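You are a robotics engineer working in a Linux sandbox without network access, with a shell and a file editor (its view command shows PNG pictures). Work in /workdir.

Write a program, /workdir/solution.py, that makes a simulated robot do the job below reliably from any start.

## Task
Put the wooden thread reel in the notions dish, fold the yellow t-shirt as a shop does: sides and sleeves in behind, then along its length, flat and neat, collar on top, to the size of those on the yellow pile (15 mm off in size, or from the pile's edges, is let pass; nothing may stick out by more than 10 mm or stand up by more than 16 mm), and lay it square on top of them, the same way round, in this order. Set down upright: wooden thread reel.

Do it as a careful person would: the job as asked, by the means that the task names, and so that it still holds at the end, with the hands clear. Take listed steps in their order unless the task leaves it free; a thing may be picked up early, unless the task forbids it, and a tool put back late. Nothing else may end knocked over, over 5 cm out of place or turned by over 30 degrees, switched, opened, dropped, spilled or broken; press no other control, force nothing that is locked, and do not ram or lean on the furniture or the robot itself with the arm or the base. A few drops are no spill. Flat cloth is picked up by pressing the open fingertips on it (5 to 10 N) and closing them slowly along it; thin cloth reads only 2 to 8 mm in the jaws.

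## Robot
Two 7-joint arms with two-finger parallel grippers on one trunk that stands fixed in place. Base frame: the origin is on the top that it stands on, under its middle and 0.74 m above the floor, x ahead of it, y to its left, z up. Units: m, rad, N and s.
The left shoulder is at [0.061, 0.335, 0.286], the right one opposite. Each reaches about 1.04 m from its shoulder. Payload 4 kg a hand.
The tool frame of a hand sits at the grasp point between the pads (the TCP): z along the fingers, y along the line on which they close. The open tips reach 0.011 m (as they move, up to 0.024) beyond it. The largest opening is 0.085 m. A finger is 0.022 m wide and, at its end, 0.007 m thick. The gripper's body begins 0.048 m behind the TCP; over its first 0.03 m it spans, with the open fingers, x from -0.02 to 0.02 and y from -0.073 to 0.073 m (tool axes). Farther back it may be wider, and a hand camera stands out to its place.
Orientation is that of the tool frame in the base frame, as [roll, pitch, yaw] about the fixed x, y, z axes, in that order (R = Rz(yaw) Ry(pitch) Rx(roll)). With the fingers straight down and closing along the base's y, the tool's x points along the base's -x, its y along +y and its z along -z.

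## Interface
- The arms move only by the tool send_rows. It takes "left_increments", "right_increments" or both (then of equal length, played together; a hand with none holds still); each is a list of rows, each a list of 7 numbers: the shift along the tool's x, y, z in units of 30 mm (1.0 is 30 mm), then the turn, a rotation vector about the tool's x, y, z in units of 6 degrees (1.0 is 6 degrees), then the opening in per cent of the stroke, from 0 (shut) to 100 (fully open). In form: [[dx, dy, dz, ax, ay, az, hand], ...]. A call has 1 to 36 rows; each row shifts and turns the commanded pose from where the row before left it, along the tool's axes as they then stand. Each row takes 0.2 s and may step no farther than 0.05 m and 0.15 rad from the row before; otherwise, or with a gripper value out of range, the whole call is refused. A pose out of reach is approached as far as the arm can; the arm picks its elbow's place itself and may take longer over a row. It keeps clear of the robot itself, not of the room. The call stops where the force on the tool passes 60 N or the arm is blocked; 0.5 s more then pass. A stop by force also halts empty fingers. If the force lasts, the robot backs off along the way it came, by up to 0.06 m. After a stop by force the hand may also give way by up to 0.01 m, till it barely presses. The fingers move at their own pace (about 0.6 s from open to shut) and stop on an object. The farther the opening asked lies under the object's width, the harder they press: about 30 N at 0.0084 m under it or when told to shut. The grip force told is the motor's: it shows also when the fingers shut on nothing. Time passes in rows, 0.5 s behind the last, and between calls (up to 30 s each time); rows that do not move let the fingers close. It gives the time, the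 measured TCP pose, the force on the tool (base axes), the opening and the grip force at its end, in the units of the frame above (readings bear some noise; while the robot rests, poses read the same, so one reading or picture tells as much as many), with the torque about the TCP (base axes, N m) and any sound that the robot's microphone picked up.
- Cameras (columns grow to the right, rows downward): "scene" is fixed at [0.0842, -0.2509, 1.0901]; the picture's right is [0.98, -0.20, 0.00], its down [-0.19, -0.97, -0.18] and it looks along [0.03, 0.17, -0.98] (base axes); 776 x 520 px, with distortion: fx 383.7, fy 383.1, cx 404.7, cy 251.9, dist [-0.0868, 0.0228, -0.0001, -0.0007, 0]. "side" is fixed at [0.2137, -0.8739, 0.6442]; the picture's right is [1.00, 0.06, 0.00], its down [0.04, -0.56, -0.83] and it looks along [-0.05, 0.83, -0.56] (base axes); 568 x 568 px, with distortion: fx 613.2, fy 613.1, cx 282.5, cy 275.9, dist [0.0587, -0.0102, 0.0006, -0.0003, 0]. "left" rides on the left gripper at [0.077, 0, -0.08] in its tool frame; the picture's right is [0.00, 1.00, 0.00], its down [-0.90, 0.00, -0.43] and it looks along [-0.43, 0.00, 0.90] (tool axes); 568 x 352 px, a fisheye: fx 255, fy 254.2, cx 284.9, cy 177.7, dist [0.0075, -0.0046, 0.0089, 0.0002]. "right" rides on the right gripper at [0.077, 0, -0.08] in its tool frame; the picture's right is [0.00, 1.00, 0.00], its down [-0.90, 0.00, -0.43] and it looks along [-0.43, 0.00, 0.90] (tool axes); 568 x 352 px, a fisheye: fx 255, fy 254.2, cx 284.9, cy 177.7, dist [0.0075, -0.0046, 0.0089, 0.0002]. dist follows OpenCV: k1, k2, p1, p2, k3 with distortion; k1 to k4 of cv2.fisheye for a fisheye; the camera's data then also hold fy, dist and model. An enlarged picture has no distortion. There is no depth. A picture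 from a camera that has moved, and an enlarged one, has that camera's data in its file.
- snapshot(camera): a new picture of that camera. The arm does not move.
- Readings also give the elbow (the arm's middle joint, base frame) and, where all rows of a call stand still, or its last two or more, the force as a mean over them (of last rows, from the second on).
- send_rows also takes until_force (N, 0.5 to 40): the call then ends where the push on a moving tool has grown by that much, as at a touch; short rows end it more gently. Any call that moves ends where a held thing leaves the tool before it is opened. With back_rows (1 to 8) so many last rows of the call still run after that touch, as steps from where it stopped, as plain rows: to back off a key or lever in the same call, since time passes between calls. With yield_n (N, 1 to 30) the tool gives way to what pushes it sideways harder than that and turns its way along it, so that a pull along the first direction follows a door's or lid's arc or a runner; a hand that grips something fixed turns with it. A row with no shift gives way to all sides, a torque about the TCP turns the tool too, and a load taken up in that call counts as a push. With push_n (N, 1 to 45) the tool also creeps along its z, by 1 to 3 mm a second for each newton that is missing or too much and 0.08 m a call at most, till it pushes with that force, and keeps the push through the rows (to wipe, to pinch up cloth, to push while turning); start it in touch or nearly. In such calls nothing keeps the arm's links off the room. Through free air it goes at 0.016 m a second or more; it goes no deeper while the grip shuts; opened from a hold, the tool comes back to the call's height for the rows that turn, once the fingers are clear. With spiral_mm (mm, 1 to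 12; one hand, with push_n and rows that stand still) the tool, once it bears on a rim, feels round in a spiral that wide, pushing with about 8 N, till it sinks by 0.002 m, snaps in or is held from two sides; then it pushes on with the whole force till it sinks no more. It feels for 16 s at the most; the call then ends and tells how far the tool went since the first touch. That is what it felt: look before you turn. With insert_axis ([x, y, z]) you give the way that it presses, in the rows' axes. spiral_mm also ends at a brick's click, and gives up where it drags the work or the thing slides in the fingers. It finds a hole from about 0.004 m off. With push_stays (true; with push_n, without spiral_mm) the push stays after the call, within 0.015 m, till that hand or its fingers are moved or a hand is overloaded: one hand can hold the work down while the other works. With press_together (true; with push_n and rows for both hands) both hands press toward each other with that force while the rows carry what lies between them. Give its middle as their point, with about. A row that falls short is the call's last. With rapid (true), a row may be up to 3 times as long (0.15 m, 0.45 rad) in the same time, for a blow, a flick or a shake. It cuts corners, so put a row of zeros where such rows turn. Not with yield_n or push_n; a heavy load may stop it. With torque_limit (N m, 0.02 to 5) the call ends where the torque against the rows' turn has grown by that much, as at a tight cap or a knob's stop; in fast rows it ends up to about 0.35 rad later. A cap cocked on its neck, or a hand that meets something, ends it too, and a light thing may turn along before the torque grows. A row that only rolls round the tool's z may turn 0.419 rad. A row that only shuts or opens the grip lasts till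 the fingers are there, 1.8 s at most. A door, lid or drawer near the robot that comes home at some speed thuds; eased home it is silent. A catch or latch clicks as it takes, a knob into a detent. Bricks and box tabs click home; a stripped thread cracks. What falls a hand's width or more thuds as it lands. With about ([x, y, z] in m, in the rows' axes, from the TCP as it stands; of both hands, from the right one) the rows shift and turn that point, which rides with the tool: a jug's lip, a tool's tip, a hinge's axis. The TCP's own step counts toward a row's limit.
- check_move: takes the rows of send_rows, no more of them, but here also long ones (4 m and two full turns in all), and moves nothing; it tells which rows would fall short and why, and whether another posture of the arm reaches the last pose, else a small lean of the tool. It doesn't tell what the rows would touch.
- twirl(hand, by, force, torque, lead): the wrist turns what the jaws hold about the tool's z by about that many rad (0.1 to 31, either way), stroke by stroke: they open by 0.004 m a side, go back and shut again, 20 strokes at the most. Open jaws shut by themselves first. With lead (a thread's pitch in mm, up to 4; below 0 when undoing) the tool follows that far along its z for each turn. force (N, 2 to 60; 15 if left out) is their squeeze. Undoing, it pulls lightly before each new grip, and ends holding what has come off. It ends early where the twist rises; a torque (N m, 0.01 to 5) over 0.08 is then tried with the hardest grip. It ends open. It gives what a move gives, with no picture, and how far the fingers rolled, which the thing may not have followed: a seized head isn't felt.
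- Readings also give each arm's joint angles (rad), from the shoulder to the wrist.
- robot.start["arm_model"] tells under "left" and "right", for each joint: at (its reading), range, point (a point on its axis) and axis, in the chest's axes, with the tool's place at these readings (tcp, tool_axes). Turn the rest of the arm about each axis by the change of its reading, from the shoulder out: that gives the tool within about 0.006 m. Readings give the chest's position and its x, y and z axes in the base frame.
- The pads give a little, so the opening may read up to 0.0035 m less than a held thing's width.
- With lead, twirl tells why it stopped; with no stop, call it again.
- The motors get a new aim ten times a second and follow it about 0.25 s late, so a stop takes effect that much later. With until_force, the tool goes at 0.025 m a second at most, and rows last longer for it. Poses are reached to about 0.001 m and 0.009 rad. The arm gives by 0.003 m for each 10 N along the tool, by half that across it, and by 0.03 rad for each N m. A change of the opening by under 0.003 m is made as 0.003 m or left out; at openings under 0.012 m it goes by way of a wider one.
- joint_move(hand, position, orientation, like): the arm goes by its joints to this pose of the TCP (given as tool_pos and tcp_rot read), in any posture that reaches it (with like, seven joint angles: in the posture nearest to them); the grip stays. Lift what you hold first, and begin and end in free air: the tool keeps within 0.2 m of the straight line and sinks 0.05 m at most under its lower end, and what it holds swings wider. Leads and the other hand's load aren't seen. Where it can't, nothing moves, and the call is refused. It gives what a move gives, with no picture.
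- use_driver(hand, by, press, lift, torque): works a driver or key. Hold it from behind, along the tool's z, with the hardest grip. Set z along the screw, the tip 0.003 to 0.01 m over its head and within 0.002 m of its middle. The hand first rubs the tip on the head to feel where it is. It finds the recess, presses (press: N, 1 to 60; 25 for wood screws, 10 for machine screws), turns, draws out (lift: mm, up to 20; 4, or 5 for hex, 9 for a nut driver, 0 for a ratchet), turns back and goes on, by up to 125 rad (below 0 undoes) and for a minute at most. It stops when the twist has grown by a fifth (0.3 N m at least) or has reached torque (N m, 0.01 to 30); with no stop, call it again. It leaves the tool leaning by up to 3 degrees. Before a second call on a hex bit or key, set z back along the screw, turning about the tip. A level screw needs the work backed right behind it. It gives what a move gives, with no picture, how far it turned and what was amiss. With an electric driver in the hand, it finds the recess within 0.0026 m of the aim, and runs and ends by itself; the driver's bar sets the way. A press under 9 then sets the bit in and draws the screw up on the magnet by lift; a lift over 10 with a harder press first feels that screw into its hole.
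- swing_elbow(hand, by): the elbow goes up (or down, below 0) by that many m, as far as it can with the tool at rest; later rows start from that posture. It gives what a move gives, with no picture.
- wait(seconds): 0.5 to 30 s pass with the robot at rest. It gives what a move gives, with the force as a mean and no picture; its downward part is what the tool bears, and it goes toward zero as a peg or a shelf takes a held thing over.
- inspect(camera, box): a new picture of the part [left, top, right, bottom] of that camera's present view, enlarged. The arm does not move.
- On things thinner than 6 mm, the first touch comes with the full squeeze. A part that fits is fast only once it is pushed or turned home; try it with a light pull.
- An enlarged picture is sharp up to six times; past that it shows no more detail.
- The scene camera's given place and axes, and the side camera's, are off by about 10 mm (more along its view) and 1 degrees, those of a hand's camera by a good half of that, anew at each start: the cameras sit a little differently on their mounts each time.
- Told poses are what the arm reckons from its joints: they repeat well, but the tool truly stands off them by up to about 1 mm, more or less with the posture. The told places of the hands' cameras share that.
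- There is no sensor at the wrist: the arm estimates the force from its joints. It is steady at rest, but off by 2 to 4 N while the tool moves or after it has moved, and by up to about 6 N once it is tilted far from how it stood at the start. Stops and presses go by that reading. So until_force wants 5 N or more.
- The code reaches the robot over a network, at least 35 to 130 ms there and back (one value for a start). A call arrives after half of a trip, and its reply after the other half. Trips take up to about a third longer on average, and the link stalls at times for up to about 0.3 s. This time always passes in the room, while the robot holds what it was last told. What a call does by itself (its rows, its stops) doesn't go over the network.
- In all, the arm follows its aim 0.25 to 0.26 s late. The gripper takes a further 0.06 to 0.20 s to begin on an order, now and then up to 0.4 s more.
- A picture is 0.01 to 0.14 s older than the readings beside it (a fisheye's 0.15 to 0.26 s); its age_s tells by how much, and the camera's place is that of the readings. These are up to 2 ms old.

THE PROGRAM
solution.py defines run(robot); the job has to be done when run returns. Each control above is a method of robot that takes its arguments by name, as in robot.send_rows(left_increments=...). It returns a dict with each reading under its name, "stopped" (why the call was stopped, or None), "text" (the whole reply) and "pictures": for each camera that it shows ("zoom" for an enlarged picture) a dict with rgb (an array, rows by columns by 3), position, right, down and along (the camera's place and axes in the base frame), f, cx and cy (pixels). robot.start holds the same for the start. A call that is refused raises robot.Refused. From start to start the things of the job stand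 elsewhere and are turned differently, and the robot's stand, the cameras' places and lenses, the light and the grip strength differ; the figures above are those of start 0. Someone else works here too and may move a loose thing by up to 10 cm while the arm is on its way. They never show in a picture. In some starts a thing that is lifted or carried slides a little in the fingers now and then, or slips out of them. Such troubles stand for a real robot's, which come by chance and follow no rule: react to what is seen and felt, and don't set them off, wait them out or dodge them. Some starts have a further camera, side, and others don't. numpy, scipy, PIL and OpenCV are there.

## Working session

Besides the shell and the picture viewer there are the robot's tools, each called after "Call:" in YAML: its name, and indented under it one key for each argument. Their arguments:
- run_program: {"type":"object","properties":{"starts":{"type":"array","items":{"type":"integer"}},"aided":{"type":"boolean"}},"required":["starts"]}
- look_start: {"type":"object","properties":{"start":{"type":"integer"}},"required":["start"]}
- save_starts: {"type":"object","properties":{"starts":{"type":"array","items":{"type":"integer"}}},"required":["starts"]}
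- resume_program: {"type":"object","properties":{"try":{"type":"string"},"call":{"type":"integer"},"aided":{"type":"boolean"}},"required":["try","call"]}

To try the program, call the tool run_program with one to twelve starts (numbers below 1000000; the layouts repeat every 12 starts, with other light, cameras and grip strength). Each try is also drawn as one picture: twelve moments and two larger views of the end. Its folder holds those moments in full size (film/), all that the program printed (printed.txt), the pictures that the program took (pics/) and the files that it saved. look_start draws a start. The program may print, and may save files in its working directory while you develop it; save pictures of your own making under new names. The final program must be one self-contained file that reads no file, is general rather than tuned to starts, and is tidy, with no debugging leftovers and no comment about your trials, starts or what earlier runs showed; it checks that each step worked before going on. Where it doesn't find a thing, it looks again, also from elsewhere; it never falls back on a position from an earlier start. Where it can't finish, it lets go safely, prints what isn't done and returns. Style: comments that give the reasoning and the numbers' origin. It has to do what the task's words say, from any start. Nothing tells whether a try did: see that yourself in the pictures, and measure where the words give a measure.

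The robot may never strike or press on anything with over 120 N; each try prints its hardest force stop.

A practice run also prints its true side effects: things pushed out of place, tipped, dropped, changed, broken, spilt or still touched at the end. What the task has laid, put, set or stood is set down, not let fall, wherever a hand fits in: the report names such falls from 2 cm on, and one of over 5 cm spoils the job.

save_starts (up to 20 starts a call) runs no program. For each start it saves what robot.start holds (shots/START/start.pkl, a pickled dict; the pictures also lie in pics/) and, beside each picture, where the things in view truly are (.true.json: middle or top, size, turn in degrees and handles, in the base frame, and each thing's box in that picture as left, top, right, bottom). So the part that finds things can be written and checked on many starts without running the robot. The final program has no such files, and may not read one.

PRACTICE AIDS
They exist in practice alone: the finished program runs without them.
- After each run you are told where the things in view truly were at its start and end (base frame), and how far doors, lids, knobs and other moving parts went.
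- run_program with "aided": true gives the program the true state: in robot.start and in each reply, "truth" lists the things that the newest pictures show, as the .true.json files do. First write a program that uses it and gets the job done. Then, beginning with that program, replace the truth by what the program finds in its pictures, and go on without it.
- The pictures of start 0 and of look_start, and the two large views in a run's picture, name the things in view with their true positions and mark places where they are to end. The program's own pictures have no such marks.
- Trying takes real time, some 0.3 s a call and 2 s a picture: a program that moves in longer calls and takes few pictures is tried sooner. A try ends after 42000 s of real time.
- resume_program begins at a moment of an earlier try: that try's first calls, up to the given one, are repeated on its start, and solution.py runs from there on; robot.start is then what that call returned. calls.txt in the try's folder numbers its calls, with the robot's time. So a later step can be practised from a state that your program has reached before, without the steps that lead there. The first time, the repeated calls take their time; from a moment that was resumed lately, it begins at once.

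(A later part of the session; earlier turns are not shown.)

View /workdir/pics/a.png

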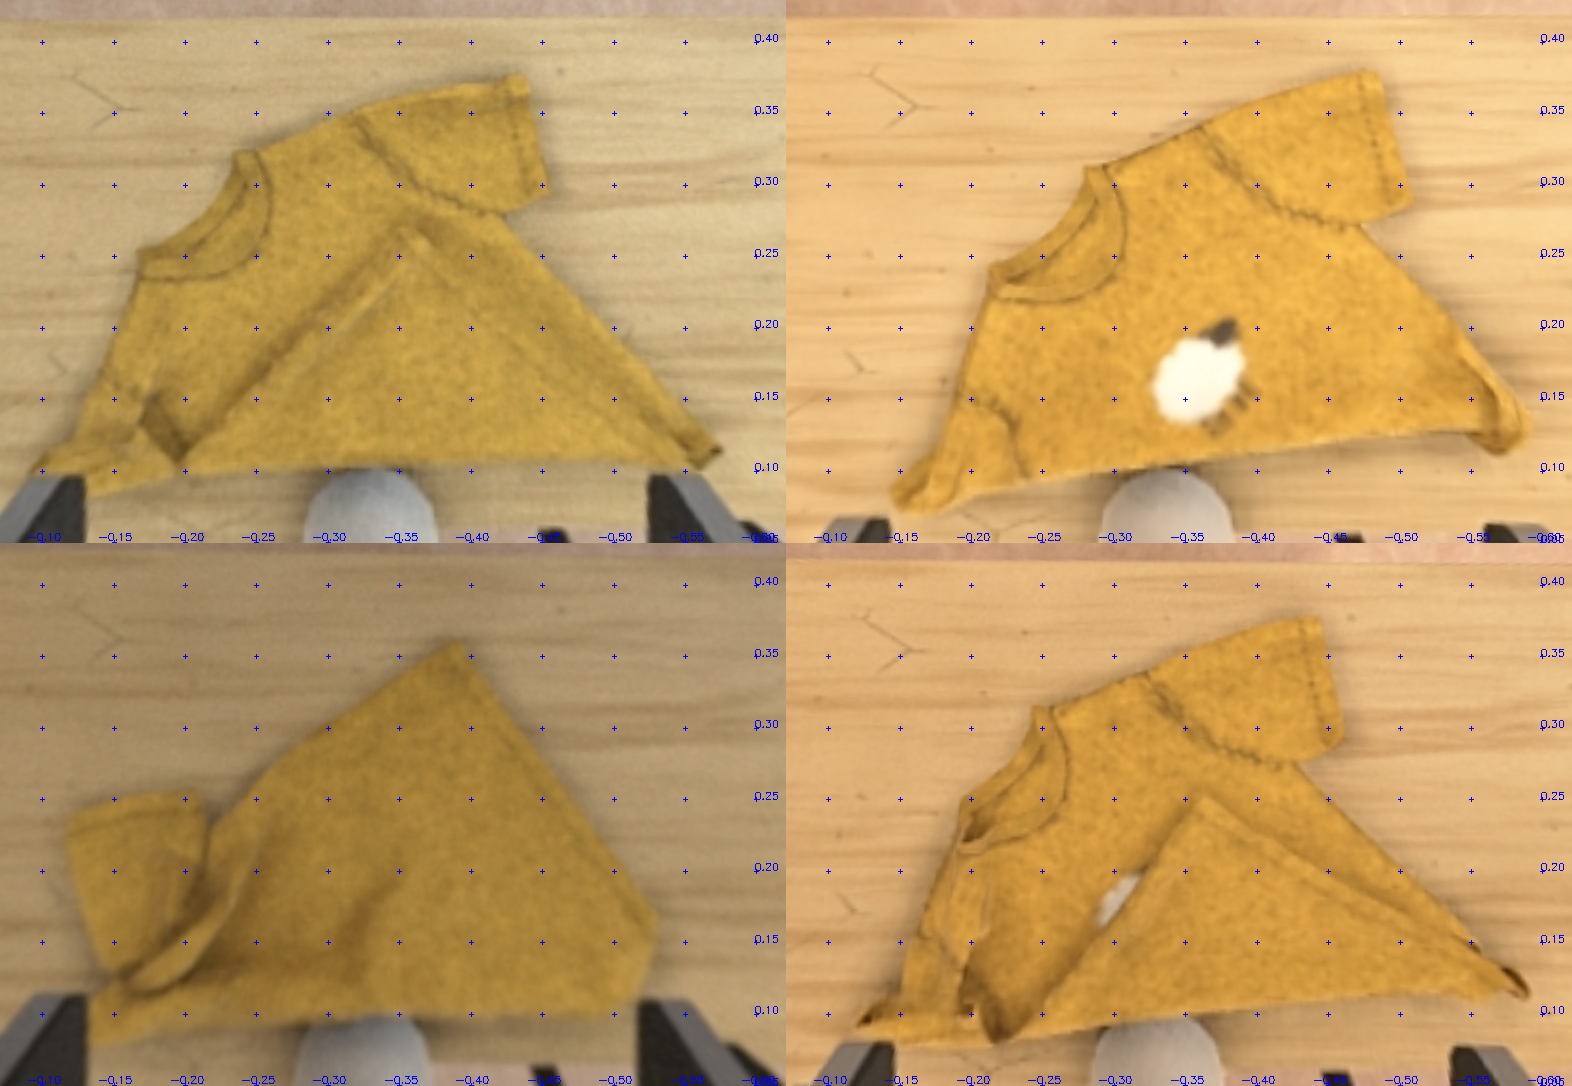

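```bash
cd /workdir; ls; ls runs src dev; wc -l src/* dev/*.py
```

```text
__pycache__
dev
pics
runs
shots
solution.py
src
start0
dev:
build.sh
cam.py
dry.py
e1.py
e2.py
e3.py
e4.py
kin.py
last.sh
lib0.py
mont.py
off.py
x_common.py

runs:
002_start0
003_start0
004_start0
005_start0
005_start1
005_start2
005_start4
006_start0
006_start1
006_start10
006_start11
006_start2
006_start3
006_start4
006_start5
006_start6
006_start7
006_start8
006_start9

src:
a_head.py
b_motion.py
c_vision.py
z_log.py
   31 src/a_head.py
  160 src/b_motion.py
   97 src/c_vision.py
   18 src/z_log.py
   30 dev/cam.py
   29 dev/dry.py
   13 dev/e1.py
   18 dev/e2.py
   22 dev/e3.py
   31 dev/e4.py
   30 dev/kin.py
  121 dev/lib0.py
   14 dev/mont.py
   20 dev/off.py
   44 dev/x_common.py
  678 total
```

```bash
cd /workdir; cat src/a_head.py src/b_motion.py
```

```text
import numpy as np
import cv2
from scipy.optimize import least_squares
from scipy.spatial.transform import Rotation

UP = np.array([0.0, 0.0, 1.0])


class GiveUp(Exception):
    """The job cannot be finished; the text says what is missing."""


def unit(v):
    v = np.asarray(v, float)
    return v / max(np.linalg.norm(v), 1e-12)


def ray(angle):
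    return np.array([np.cos(angle), np.sin(angle)])


def bearing(v):
    return float(np.arctan2(v[1], v[0]))


def wrap(angle, period=2 * np.pi):
    return (angle + period / 2) % period - period / 2


def at(xy, z):
    return np.array([xy[0], xy[1], z], float)


# --------------------------------------------------------------------------------------------
# Moving the arms
# --------------------------------------------------------------------------------------------

ROW_TIME, ROW_SHIFT, ROW_TURN, CALL_ROWS = 0.2, 0.048, 0.14, 36   # just inside send_rows' limits
STROKE = 0.085


def tip_reach(gap):
    """How far the fingertips stand beyond the TCP: they swing on 57 mm links, which gives the
    stated 11 mm when open and 24 mm when shut."""
    swing = gap / 2 / 0.0572 - 0.09
    return 0.011 + 0.0572 * (np.sqrt(1 - swing ** 2) - 0.758)


class Aim:
    """Where a hand is to go; what is left out stays as it is.

    heading: the side of the tool on which its camera sits (the jaws close across that way).
    lean: how the fingertips lean out of the vertical, a level vector as long as the angle."""

    def __init__(self, pos=None, heading=None, gap=None, lean=None):
        self.pos, self.heading, self.gap, self.lean = pos, heading, gap, lean

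    def after(self, old):
        return Aim(*[o if n is None else np.array(n, float) for n, o in (
            (self.pos, old.pos), (self.heading, old.heading), (self.gap, old.gap), (self.lean, old.lean))])

    def toward(self, new, f):
        return Aim(*[o + (n - o) * f for n, o in (
            (new.pos, self.pos), (new.heading, self.heading), (new.gap, self.gap), (new.lean, self.lean))])


class Hand:
    """One arm, kept with its elbow up in the upright plane through shoulder and wrist."""

    def __init__(self, name, start):
        self.name, self.side = name, 1 if name == "left" else -1
        self.shoulder = np.array([0.06, 0.335 * self.side, 0.286])
        self.upper, self.fore, self.wrist = 0.421, 0.314, 0.309
        self.aim = None                 # the last Aim in full
        self.pos = self.rot = None      # the pose that the next row starts from

    def fold(self, pos, along):
        """Joints 2, 4 and 6 and the wrist's bearing, for tool axes `along` (n x 3)."""
        w = pos - self.wrist * along - self.shoulder
        out, span = np.hypot(w[:, 0], w[:, 1]), np.linalg.norm(w, axis=1)
        a, b = self.upper, self.fore
        d = np.clip(span, a - b + 1e-3, a + b - 1e-3)
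        q4 = np.pi - np.arccos((a * a + b * b - d * d) / (2 * a * b))
        q2 = np.arctan2(out, w[:, 2]) - np.arccos((a * a + d * d - b * b) / (2 * a * d))
        az = np.arctan2(w[:, 1], w[:, 0])
        s = np.sin(q2 + q4)
        forearm = np.stack([s * np.cos(az), s * np.sin(az), np.cos(q2 + q4)], 1)
        q6 = np.arccos(np.clip((forearm * along).sum(1), -1, 1))
        return q2, q4, q6, az, span

    def rotation(self, aim):
        """The tool's axes for an aim, leaning toward or from the shoulder no more than the joints
        ask: the elbow (2.53 rad at most) needs the wrist 0.26 m off, the arm ends at 0.735 m, and
        the wrist bends by 2.04 rad at most."""
        extra = np.radians(np.arange(-50.0, 80.0, 0.25))
        lean = aim.lean + extra[:, None] * unit((aim.pos - self.shoulder)[:2])
        angle = np.linalg.norm(lean, axis=1)
        along = np.column_stack([lean * np.sinc(angle / np.pi)[:, None], -np.cos(angle)])
        _, _, q6, _, span = self.fold(aim.pos, along)
        short = np.maximum(np.maximum(0.26 - span, span - 0.715), (q6 - 1.92) * 0.3)
        lx, ly = lean[np.argmin(np.maximum(short, 0) * 1e3 + np.abs(extra))]
        c, s = ray(aim.heading)
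        return Rotation.from_rotvec([ly, -lx, 0]).as_matrix() @ np.array([[c, s, 0], [s, -c, 0], [0, 0, -1]])

    def posture(self, aim):
        rot = self.rotation(aim)
        q2, q4, q6, az, _ = (float(v[0]) for v in self.fold(aim.pos, rot[None, :, 2]))
        return [-self.side * az, q2, 0.0, q4, 0.0, q6, -self.side * float(wrap(aim.heading - az))]

    def heading_for(self, pos, closing):
        """Of the two headings that close the jaws along this bearing, the one farther from the
        last joint's stop (which lies where the camera faces the arm's own base)."""
        az = bearing(pos[:2] - self.shoulder[:2])
        return az + wrap(closing + np.pi / 2 - az, np.pi)


class Arms:
    def __init__(self, robot):
        self.robot, self.reply = robot, robot.start
        self.left, self.right = Hand("left", robot.start), Hand("right", robot.start)
        for hand in (self.left, self.right):
            hand.pos, hand.rot = self.measured(hand)
            hand.aim = Aim(hand.pos, bearing(hand.rot[:, 0]), self.gap(hand), np.zeros(2))

    def measured(self, hand):
        return (np.array(self.reply[hand.name + "_tool_pos"], float),
                Rotation.from_euler("xyz", self.reply[hand.name + "_tcp_rot"]).as_matrix())

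    def gap(self, hand):
        return float(np.clip(self.reply[hand.name + "_finger_gap"], 0, STROKE))

    def force(self, hand):
        return np.array(self.reply[hand.name + "_force"], float)

    def jump(self, hand, aim):
        """Go to an aim by the joints, into the standard posture."""
        aim = aim.after(hand.aim)
        self.reply = self.robot.joint_move(
            hand=hand.name, position=[float(v) for v in aim.pos], like=hand.posture(aim),
            orientation=[float(v) for v in Rotation.from_matrix(hand.rotation(aim)).as_euler("xyz")])
        hand.pos, hand.rot = self.measured(hand)
        hand.aim = aim
        LOG.reply(self, 'jump', [hand])  #DEV

    def go(self, *legs, **options):
        """Play legs one after another. A leg is a dict of hands and their aims, with "speed"
        (m/s) or "time" (s) if it is to be slower than the rows allow. True if all hands arrived."""
        hands = [h for h in (self.left, self.right) if any(h in leg for leg in legs)]
        aims = {h: h.aim for h in hands}
        poses = {h: (h.pos, h.rot) for h in hands}
        rows = {h: [] for h in hands}
        for leg in legs:
            ends = {h: leg.get(h, Aim()).after(aims[h]) for h in hands}
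            longest = max(np.linalg.norm(ends[h].pos - aims[h].pos) for h in hands)
            step = min(ROW_SHIFT, leg.get("speed", 1.0) * ROW_TIME)
            count = max(1, int(np.ceil(longest / step - 1e-6)), round(leg.get("time", 0) / ROW_TIME))
            for i in range(1, count + 1):
                mids = {h: aims[h].toward(ends[h], i / count) for h in hands}
                turns = {h: Rotation.from_matrix(poses[h][1].T @ h.rotation(mids[h])).as_rotvec() for h in hands}
                shifts = {h: mids[h].pos - poses[h][0] for h in hands}
                parts = int(np.ceil(max(max(np.linalg.norm(turns[h]) / ROW_TURN,
                                            np.linalg.norm(shifts[h]) / (ROW_SHIFT + 0.001), 1) for h in hands)))
                for h in hands:
                    pos, rot = poses[h]
                    for _ in range(parts):
                        rows[h].append([float(v) for v in (*(rot.T @ shifts[h] / parts / 0.03),
                                                           *(turns[h] / parts / np.radians(6)),
                                                           np.clip(mids[h].gap / STROKE * 100, 0, 100))])
                        rot = rot @ Rotation.from_rotvec(turns[h] / parts).as_matrix()
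                    poses[h] = mids[h].pos, rot
            aims = ends
        total = len(rows[hands[0]])
        for first in range(0, total, CALL_ROWS):
            self.reply = self.robot.send_rows(
                **{h.name + "_increments": rows[h][first:first + CALL_ROWS] for h in hands}, **options)
            if self.reply["stopped"]:
                break
        arrived = not self.reply["stopped"]
        for h in hands:
            h.aim, (h.pos, h.rot) = aims[h], poses[h]
            pos, rot = self.measured(h)
            # Pressed on something, the tool stands off its order by 0.3 mm for each newton.
            push = self.force(h) @ rot[:, 2]
            order = pos - rot[:, 2] * push * 0.0003 if push < -4 else pos
            off = np.linalg.norm(order - h.pos)
            arrived &= off < 0.012
            if off > 0.002 or Rotation.from_matrix(rot.T @ h.rot).magnitude() > 0.02 or options:
                h.pos, h.rot = order, rot
                h.aim = Aim(order).after(h.aim)
        LOG.reply(self, f'go {total} rows {options} arrived={arrived}', hands)  #DEV
        return arrived
```

```bash
cd /workdir; cat src/c_vision.py src/z_log.py dev/x_common.py dev/e4.py dev/off.py dev/build.sh
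```

```text
# --------------------------------------------------------------------------------------------
# Seeing
# --------------------------------------------------------------------------------------------

class Picture:
    """A camera's picture with its geometry."""

    def __init__(self, data):
        self.rgb = np.ascontiguousarray(data["rgb"])
        self.place = np.array(data["position"], float)
        self.axes = np.array([data["right"], data["down"], data["along"]], float)
        self.focal = np.array([data["f"], data.get("fy", data["f"])], float)
        self.centre = np.array([data["cx"], data["cy"]], float)
        self.dist, self.fisheye = data.get("dist"), data.get("model") == "fisheye"

    def project(self, points):
        c = (np.asarray(points, float) - self.place) @ self.axes.T
        xy = c[..., :2] / np.maximum(c[..., 2:], 1e-4)
        if self.dist is not None:
            k, r2 = self.dist, (xy ** 2).sum(-1, keepdims=True)
            if self.fisheye:
                r = np.sqrt(r2) + 1e-12
                t = np.arctan(r)
                t2 = t * t
                xy = xy * t * (1 + t2 * (k[0] + t2 * (k[1] + t2 * (k[2] + t2 * k[3])))) / r
            else:
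                r2 = np.minimum(r2, 3.0)
                tangential = np.array([k[3], k[2]])
                xy = xy * (1 + r2 * (k[0] + r2 * (k[1] + r2 * k[4])) + 2 * (xy @ tangential)[..., None]) + r2 * tangential
        return xy * self.focal + self.centre

    def rays(self, pixels):
        xy = (np.asarray(pixels, float).reshape(-1, 1, 2) - self.centre) / self.focal
        if self.dist is not None:
            undo = cv2.fisheye.undistortPoints if self.fisheye else cv2.undistortPoints
            xy = undo(xy, np.eye(3), np.array(self.dist, float))
        d = np.column_stack([xy.reshape(-1, 2), np.ones(len(xy))]) @ self.axes
        return d / np.linalg.norm(d, axis=1, keepdims=True)

    def on_level(self, pixels, z):
        d = self.rays(pixels)
        return (self.place + d * ((z - self.place[2]) / d[:, 2:]))[:, :2]


class Plan:
    """A picture laid out on a level plane: rows run along x, columns along y."""

    def __init__(self, picture, low, high, z, res):
        self.low, self.res, self.z, self.picture = np.array(low, float), res, z, picture
        self.x, self.y = np.meshgrid(np.arange(low[0], high[0], res), np.arange(low[1], high[1], res), indexing="ij")
        self.map = picture.project(np.stack([self.x, self.y, np.full_like(self.x, z)], -1)).astype(np.float32)
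        self.rgb = self.warp(picture.rgb)

    def warp(self, image):
        return cv2.remap(image, self.map[..., 0], self.map[..., 1], cv2.INTER_LINEAR)

    def points(self, mask):
        return np.column_stack([self.x[mask], self.y[mask]])

    def pixel(self, xy):
        """Column and row of base points."""
        return ((np.asarray(xy)[..., :2] - self.low) / self.res)[..., ::-1]


def yellowness(rgb):
    """log(green / blue): it hardly changes with shade. Wood gives 0.3 to 0.45, the cloth twice that."""
    smooth = cv2.GaussianBlur(rgb.astype(np.float32), (0, 0), 0.7)
    return np.log((smooth[..., 1] + 6) / (smooth[..., 2] + 6))


def cloth_level(plan):
    """The yellowness half way between the table's and the cloth's in this picture."""
    values = yellowness(plan.rgb)[(plan.x > 0.06) & (plan.x < 0.40) & (plan.rgb[..., 0] > 70)]
    values = values[values > 0.15]
    level = 0.58
    for _ in range(4):
        wood, cloth = values[values < level], values[values >= level]
        if min(len(wood), len(cloth)) < 200:
            break
        level = (np.median(wood) + np.median(cloth)) / 2
    return level


def filled(mask):
    outlines, _ = cv2.findContours(mask.astype(np.uint8), cv2.RETR_EXTERNAL, cv2.CHAIN_APPROX_NONE)
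    return cv2.drawContours(np.zeros(mask.shape, np.uint8), outlines, -1, 1, -1) > 0


def largest(mask):
    count, labels, stats, _ = cv2.connectedComponentsWithStats(mask.astype(np.uint8))
    return labels == 1 + np.argmax(stats[1:, 4]) if count > 1 else np.zeros(mask.shape, bool)


def disc(radius):
    return cv2.getStructuringElement(cv2.MORPH_ELLIPSE, (2 * radius + 1, 2 * radius + 1))

import time as _t
class _Log:
    def __init__(s): s.t0=_t.time(); s.n=0; s.f=None
    def w(s,*a):
        with open('log.txt','a') as f: print(*a,file=f)
    def reply(s,A,what,hands):
        r=A.reply; s.w(f"[{r['clock']:.1f} r{_t.time()-s.t0:.0f}] {what} {r['stopped'] or ''}")
        for l in r['text'].split('\n'):
            if l.strip() and not l.startswith(('clock','left_','right_','chest','left joints allow','right joints allow')): s.w('    >>',l[:300])
        for h in hands:
            n=h.name; s.w(f"    {n[0].upper()} {np.round(r[n+'_tool_pos'],3).tolist()} F{r[n+'_force']} gap {r[n+'_finger_gap']*1000:.1f} gf {r[n+'_grasp_force']} q{np.round(r[n+'_joint angles'],2).tolist()}")
    def truth(s,r,name='yellow t-shirt'):
        for t in (r.get('truth') or []):
            if t.get('name')==name: return t
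    def img(s,name,im):
        s.n+=1; cv2.imwrite(f'd{s.n:02d}_{name}.jpg',np.ascontiguousarray(im[:,:,::-1]) if im.ndim==3 else im,[1,92])
LOG=_Log()

def show(plan, mask=None, marks=(), name='plan', polys=()):
    im=plan.rgb.copy()
    if mask is not None:
        c,_=cv2.findContours(mask.astype(np.uint8),cv2.RETR_LIST,cv2.CHAIN_APPROX_NONE); cv2.drawContours(im,c,-1,(0,90,255),1)
    for p in polys: cv2.polylines(im,[np.round(plan.pixel(p)).astype(np.int32)],True,(255,0,255),1)
    for p,col in marks: cv2.circle(im,tuple(int(round(v)) for v in plan.pixel(p)),4,col,1)
    LOG.img(name,im[::-1,::-1])
COLS=[(255,0,0),(255,0,255),(0,160,0),(0,255,255)]
class X:
    def __init__(s,robot):
        s.robot=robot; s.A=Arms(robot); s.L,s.R=s.A.left,s.A.right
        p=LOG.truth(robot.start,'folded yellow t-shirt'); s.pile=None
        if p: s.pile=(np.array(p['centre'][:2]),np.radians(p['yaw']))
    def snap(s,cam):
        r=s.robot.snapshot(camera=cam); s.t=LOG.truth(r) or getattr(s,'t',None)
        p=LOG.truth(r,'folded yellow t-shirt')
        if p: s.pile=(np.array(p['centre'][:2]),np.radians(p['yaw']))
        if s.t: LOG.w('    T',s.t['own_corners'],'neck',s.t['neck'],'open',s.t['lies_open'],'top',s.t['top_z'])
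        return Picture(r['pictures'][cam])
    def look(s,hand,z=0.005,res=0.002):
        pic=s.snap(hand.name); plan=Plan(pic,(-0.04,-0.70),(0.52,0.04),z,res)
        lev=cloth_level(plan); m=(yellowness(pic.rgb)>lev).astype(np.uint8)
        c,a=s.pile; u,v=ray(a),ray(a+np.pi/2)
        box=[at(c+u*i*0.103+v*j*0.113,h) for i in np.linspace(-1,1,5) for j in np.linspace(-1,1,5) for h in (0,0.043)]
        cv2.fillConvexPoly(m,cv2.convexHull(np.round(pic.project(box)).astype(np.int32)),0)
        m=plan.warp(m*255)>127
        m=filled(largest(cv2.morphologyEx(m.astype(np.uint8),cv2.MORPH_OPEN,disc(1))))
        return plan,m
    def marks(s):
        return [(p,c) for p,c in zip(s.t['own_corners'],COLS)]+[(s.t['neck'],(0,0,0))] if s.t else []
    def near(s,hand):
        p=s.A.measured(hand)[0]; d=np.linalg.norm(np.array(s.t['own_corners']+[s.t['neck']])-p,axis=1)
        return ['h0','h1','s2','s3','nk'][d.argmin()]+f':{d.min()*1000:.0f}'
    def pinch(s,grips,gap=0.045,push=7):
        A=s.A; z=tip_reach(gap)
        A.go({h:Aim(at(p,0.11),h.heading_for(p,c) if c is not None else hd,gap,(0,0)) for h,(p,c,hd) in grips.items()},
             {**{h:Aim(at(p,z+0.02)) for h,(p,c,hd) in grips.items()}},
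             {**{h:Aim(at(p,z+0.002)) for h,(p,c,hd) in grips.items()},'speed':0.05})
        A.go({**{h:Aim(h.aim.pos+[0.0002,0,0]) for h in grips},'time':0.4},{**{h:Aim(h.aim.pos+[-0.0004,0,0],gap=0) for h in grips},'time':1.0},{**{h:Aim(h.aim.pos+[0.0002,0,0]) for h in grips},'time':0.4},push_n=push)
def tip_of(plan,m,d,depth=0.03):
    P=plan.points(m); a=P@d; e=P[a.argmax()]
    N=P[np.linalg.norm(P-e,axis=1)<0.05]; out=unit(e-N.mean(0))
    return e-out*0.016,bearing(out)

def run(robot):
    x=X(robot); A,L,R=x.A,x.L,x.R
    VIEW=Aim((0.33,-0.33,0.33),0.0,STROKE,(0,0))
    A.jump(L,Aim((0.42,0.15,0.28),0.0))
    A.jump(R,VIEW)
    out=[]
    plan,m=x.look(R,0.015); P=plan.points(m); c=P.mean(0); Q=P[P[:,0]>0.2]
    d=unit(Q[np.linalg.norm(Q-c,axis=1).argmax()]-c)
    for k in range(3):
        g,b=tip_of(plan,m,d); show(plan,m,x.marks()+[(g,(255,255,255))],f'pick{k}')
        x.pinch({R:(g,b+np.pi/2,None)})
        top=0.44 if k==0 else 0.55
        A.go({R:Aim(at(g,0.08))},{R:Aim((0.32,-0.12,top),0.0)})
        x.snap('left'); out.append(x.near(R)+f' g{A.gap(R)*1000:.1f}')
        A.go({R:Aim((0.31,-0.60,0.06))})
        if k<2:
            A.go({R:Aim((0.31,-0.60,0.05),gap=0.04),'time':0.4},{R:Aim((0.31,-0.60,0.07),gap=0.06),'time':0.4},{R:VIEW})
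            plan,m=x.look(R); d=np.array([0,1.0])
    A.go({L:Aim((0.33,-0.12,0.28),0.0)})
    plan,m=x.look(L); g,b=tip_of(plan,m,d); show(plan,m,x.marks()+[(g,(255,255,255))],'pickL')
    x.pinch({L:(g,b+np.pi/2,None)})
    span=np.linalg.norm(g-R.aim.pos[:2]); c=-0.33
    A.go({L:Aim((0.40,c+span/2,0.25),-np.pi/2),R:Aim((0.40,c-span/2,0.25),-np.pi/2)},{L:Aim((0.47,c+span/2,0.28)),R:Aim((0.47,c-span/2,0.28))})
    A.go({L:Aim((0.47,c+span/2+0.05,0.28)),R:Aim((0.47,c-span/2-0.05,0.28))},until_force=5)
    x.snap('scene'); x.snap('side'); sp=np.linalg.norm(L.aim.pos-R.aim.pos); out.append('L '+x.near(L)+f' g{A.gap(L)*1000:.1f} span {span:.3f} {sp:.3f}')
    sp-=0.02; c=-0.345
    A.go({L:Aim((0.47,c+sp/2,0.12)),R:Aim((0.47,c-sp/2,0.12))},{L:Aim((0.11,c+sp/2,0.05)),R:Aim((0.15,c-sp/2,0.05)),'speed':0.2})
    A.go({L:Aim(L.aim.pos-[0,0,0.01],gap=0.04),R:Aim(R.aim.pos-[0,0,0.01],gap=0.04),'time':0.6},{L:Aim(L.aim.pos+[0,0,0.06]),R:Aim(R.aim.pos+[0,0,0.06])},{L:Aim((0.42,0.1,0.28),0.0),R:VIEW})
    plan,m=x.look(R); show(plan,m,x.marks(),'laid'); x.snap('scene')
    print(out,x.t['lies_open'])
"""Offline access to the library parts."""
import glob,json,sys,os
exec(''.join(open(f).read() for f in sorted(glob.glob('/workdir/src/[a-y]_*.py'))+['/workdir/src/z_log.py']))
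def raw(f):
    f=f.replace('.png',''); p=json.load(open(f+'.json')); p['rgb']=cv2.imread(f+'.png')[:,:,::-1].copy(); return p
def pic(f): return Picture(raw(f))
def pics(run,cam='*'): return sorted(f for f in glob.glob(f'/workdir/runs/{run}/pics/*_{cam}.png') if '/000_' not in f)
def grid(plan,im,step=0.05):
    im=np.ascontiguousarray(im[::-1,::-1]); H,W=im.shape[:2]
    for x in np.arange(np.ceil(plan.x.min()/step),plan.x.max()/step)*step:
        for y in np.arange(np.ceil(plan.y.min()/step),plan.y.max()/step)*step:
            c,r=plan.pixel([x,y]); cv2.drawMarker(im,(int(round(W-1-c)),int(round(H-1-r))),(0,0,255),0,5,1)
            if abs(y-np.ceil(plan.y.min()/step)*step)<1e-6: cv2.putText(im,f'{x:.2f}',(W-32,int(H-1-r)),0,0.35,(0,0,255),1)
            if abs(x-np.ceil(plan.x.min()/step)*step)<1e-6: cv2.putText(im,f'{y:.2f}',(int(W-1-c)-15,H-3),0,0.35,(0,0,255),1)
    return im
def save(name,ims,cols=3):
    h=max(i.shape[0] for i in ims); w=max(i.shape[1] for i in ims)
    ims=[cv2.copyMakeBorder(np.ascontiguousarray(i),0,h-i.shape[0],0,w-i.shape[1],0) for i in ims]
    ims+=[np.zeros_like(ims[0])]*(-len(ims)%cols)
    cv2.imwrite('/workdir/pics/'+name,np.vstack([np.hstack(ims[i:i+cols]) for i in range(0,len(ims),cols)])[:,:,::-1])
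#!/bin/bash
# build.sh experiment.py : library parts + log + experiment -> solution.py
cd /workdir; cat src/[a-y]_*.py src/z_log.py "$@" > solution.py; python3 -m py_compile solution.py && echo built
```

```bash
cd /workdir; ls runs/006_start9 runs/006_start9/pics; cat runs/006_start9/calls.txt | cut -c1-150 | tail -12; cat dev/mont.py; python3 dev/mont.py pics/a.png 4 480 $(for i in 0 1 2 3 4 5 6 7 8 9 10 11; do ls runs/006_start$i/d*_laid.jpg; done)
```

```text
runs/006_start9:
calls.txt
d01_pick0.jpg
d02_pick1.jpg
d03_pick2.jpg
d04_pickL.jpg
d05_laid.jpg
film
film.png
log.txt
pics
printed.txt
solution.py

runs/006_start9/pics:
000_left.json
000_left.png
000_right.json
000_right.png
000_scene.json
000_scene.png
000_side.json
000_side.png
005_right.json
005_right.png
010_left.json
010_left.png
014_right.json
014_right.png
020_left.json
020_left.png
024_right.json
024_right.png
029_left.json
029_left.png
033_left.json
033_left.png
040_scene.json
040_scene.png
041_side.json
041_side.png
045_right.json
045_right.png
046_scene.json
046_scene.png
23 71.4 s send_rows
24 71.5 s snapshot
25 76.6 s send_rows
26 80.7 s send_rows
27 84.8 s send_rows
28 87.4 s send_rows
29 87.4 s snapshot
30 87.5 s snapshot
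31 91.6 s send_rows
32 97.8 s send_rows
33 97.8 s snapshot
34 97.9 s snapshot
import sys,cv2,numpy as np
# mont.py out cols width files...
out,cols,w=sys.argv[1],int(sys.argv[2]),int(sys.argv[3])
ims=[]
for f in sys.argv[4:]:
    im=cv2.imread(f); im=cv2.resize(im,(w,int(im.shape[0]*w/im.shape[1])),interpolation=cv2.INTER_AREA if w<im.shape[1] else cv2.INTER_CUBIC)
    t='/'.join(f.split('/')[-3:]).replace('/pics','').replace('.png','').replace('runs/','')
    cv2.putText(im,t,(3,13),0,0.42,(0,0,0),3);cv2.putText(im,t,(3,13),0,0.42,(255,255,255),1); ims.append(im)
rows=[]
for i in range(0,len(ims),cols):
    r=ims[i:i+cols]; h=max(x.shape[0] for x in r)
    r=[cv2.copyMakeBorder(x,0,h-x.shape[0],0,0,0) for x in r]+[np.zeros((h,w,3),np.uint8)]*(cols-len(r))
    rows.append(np.hstack(r))
cv2.imwrite(out,np.vstack(rows))
```

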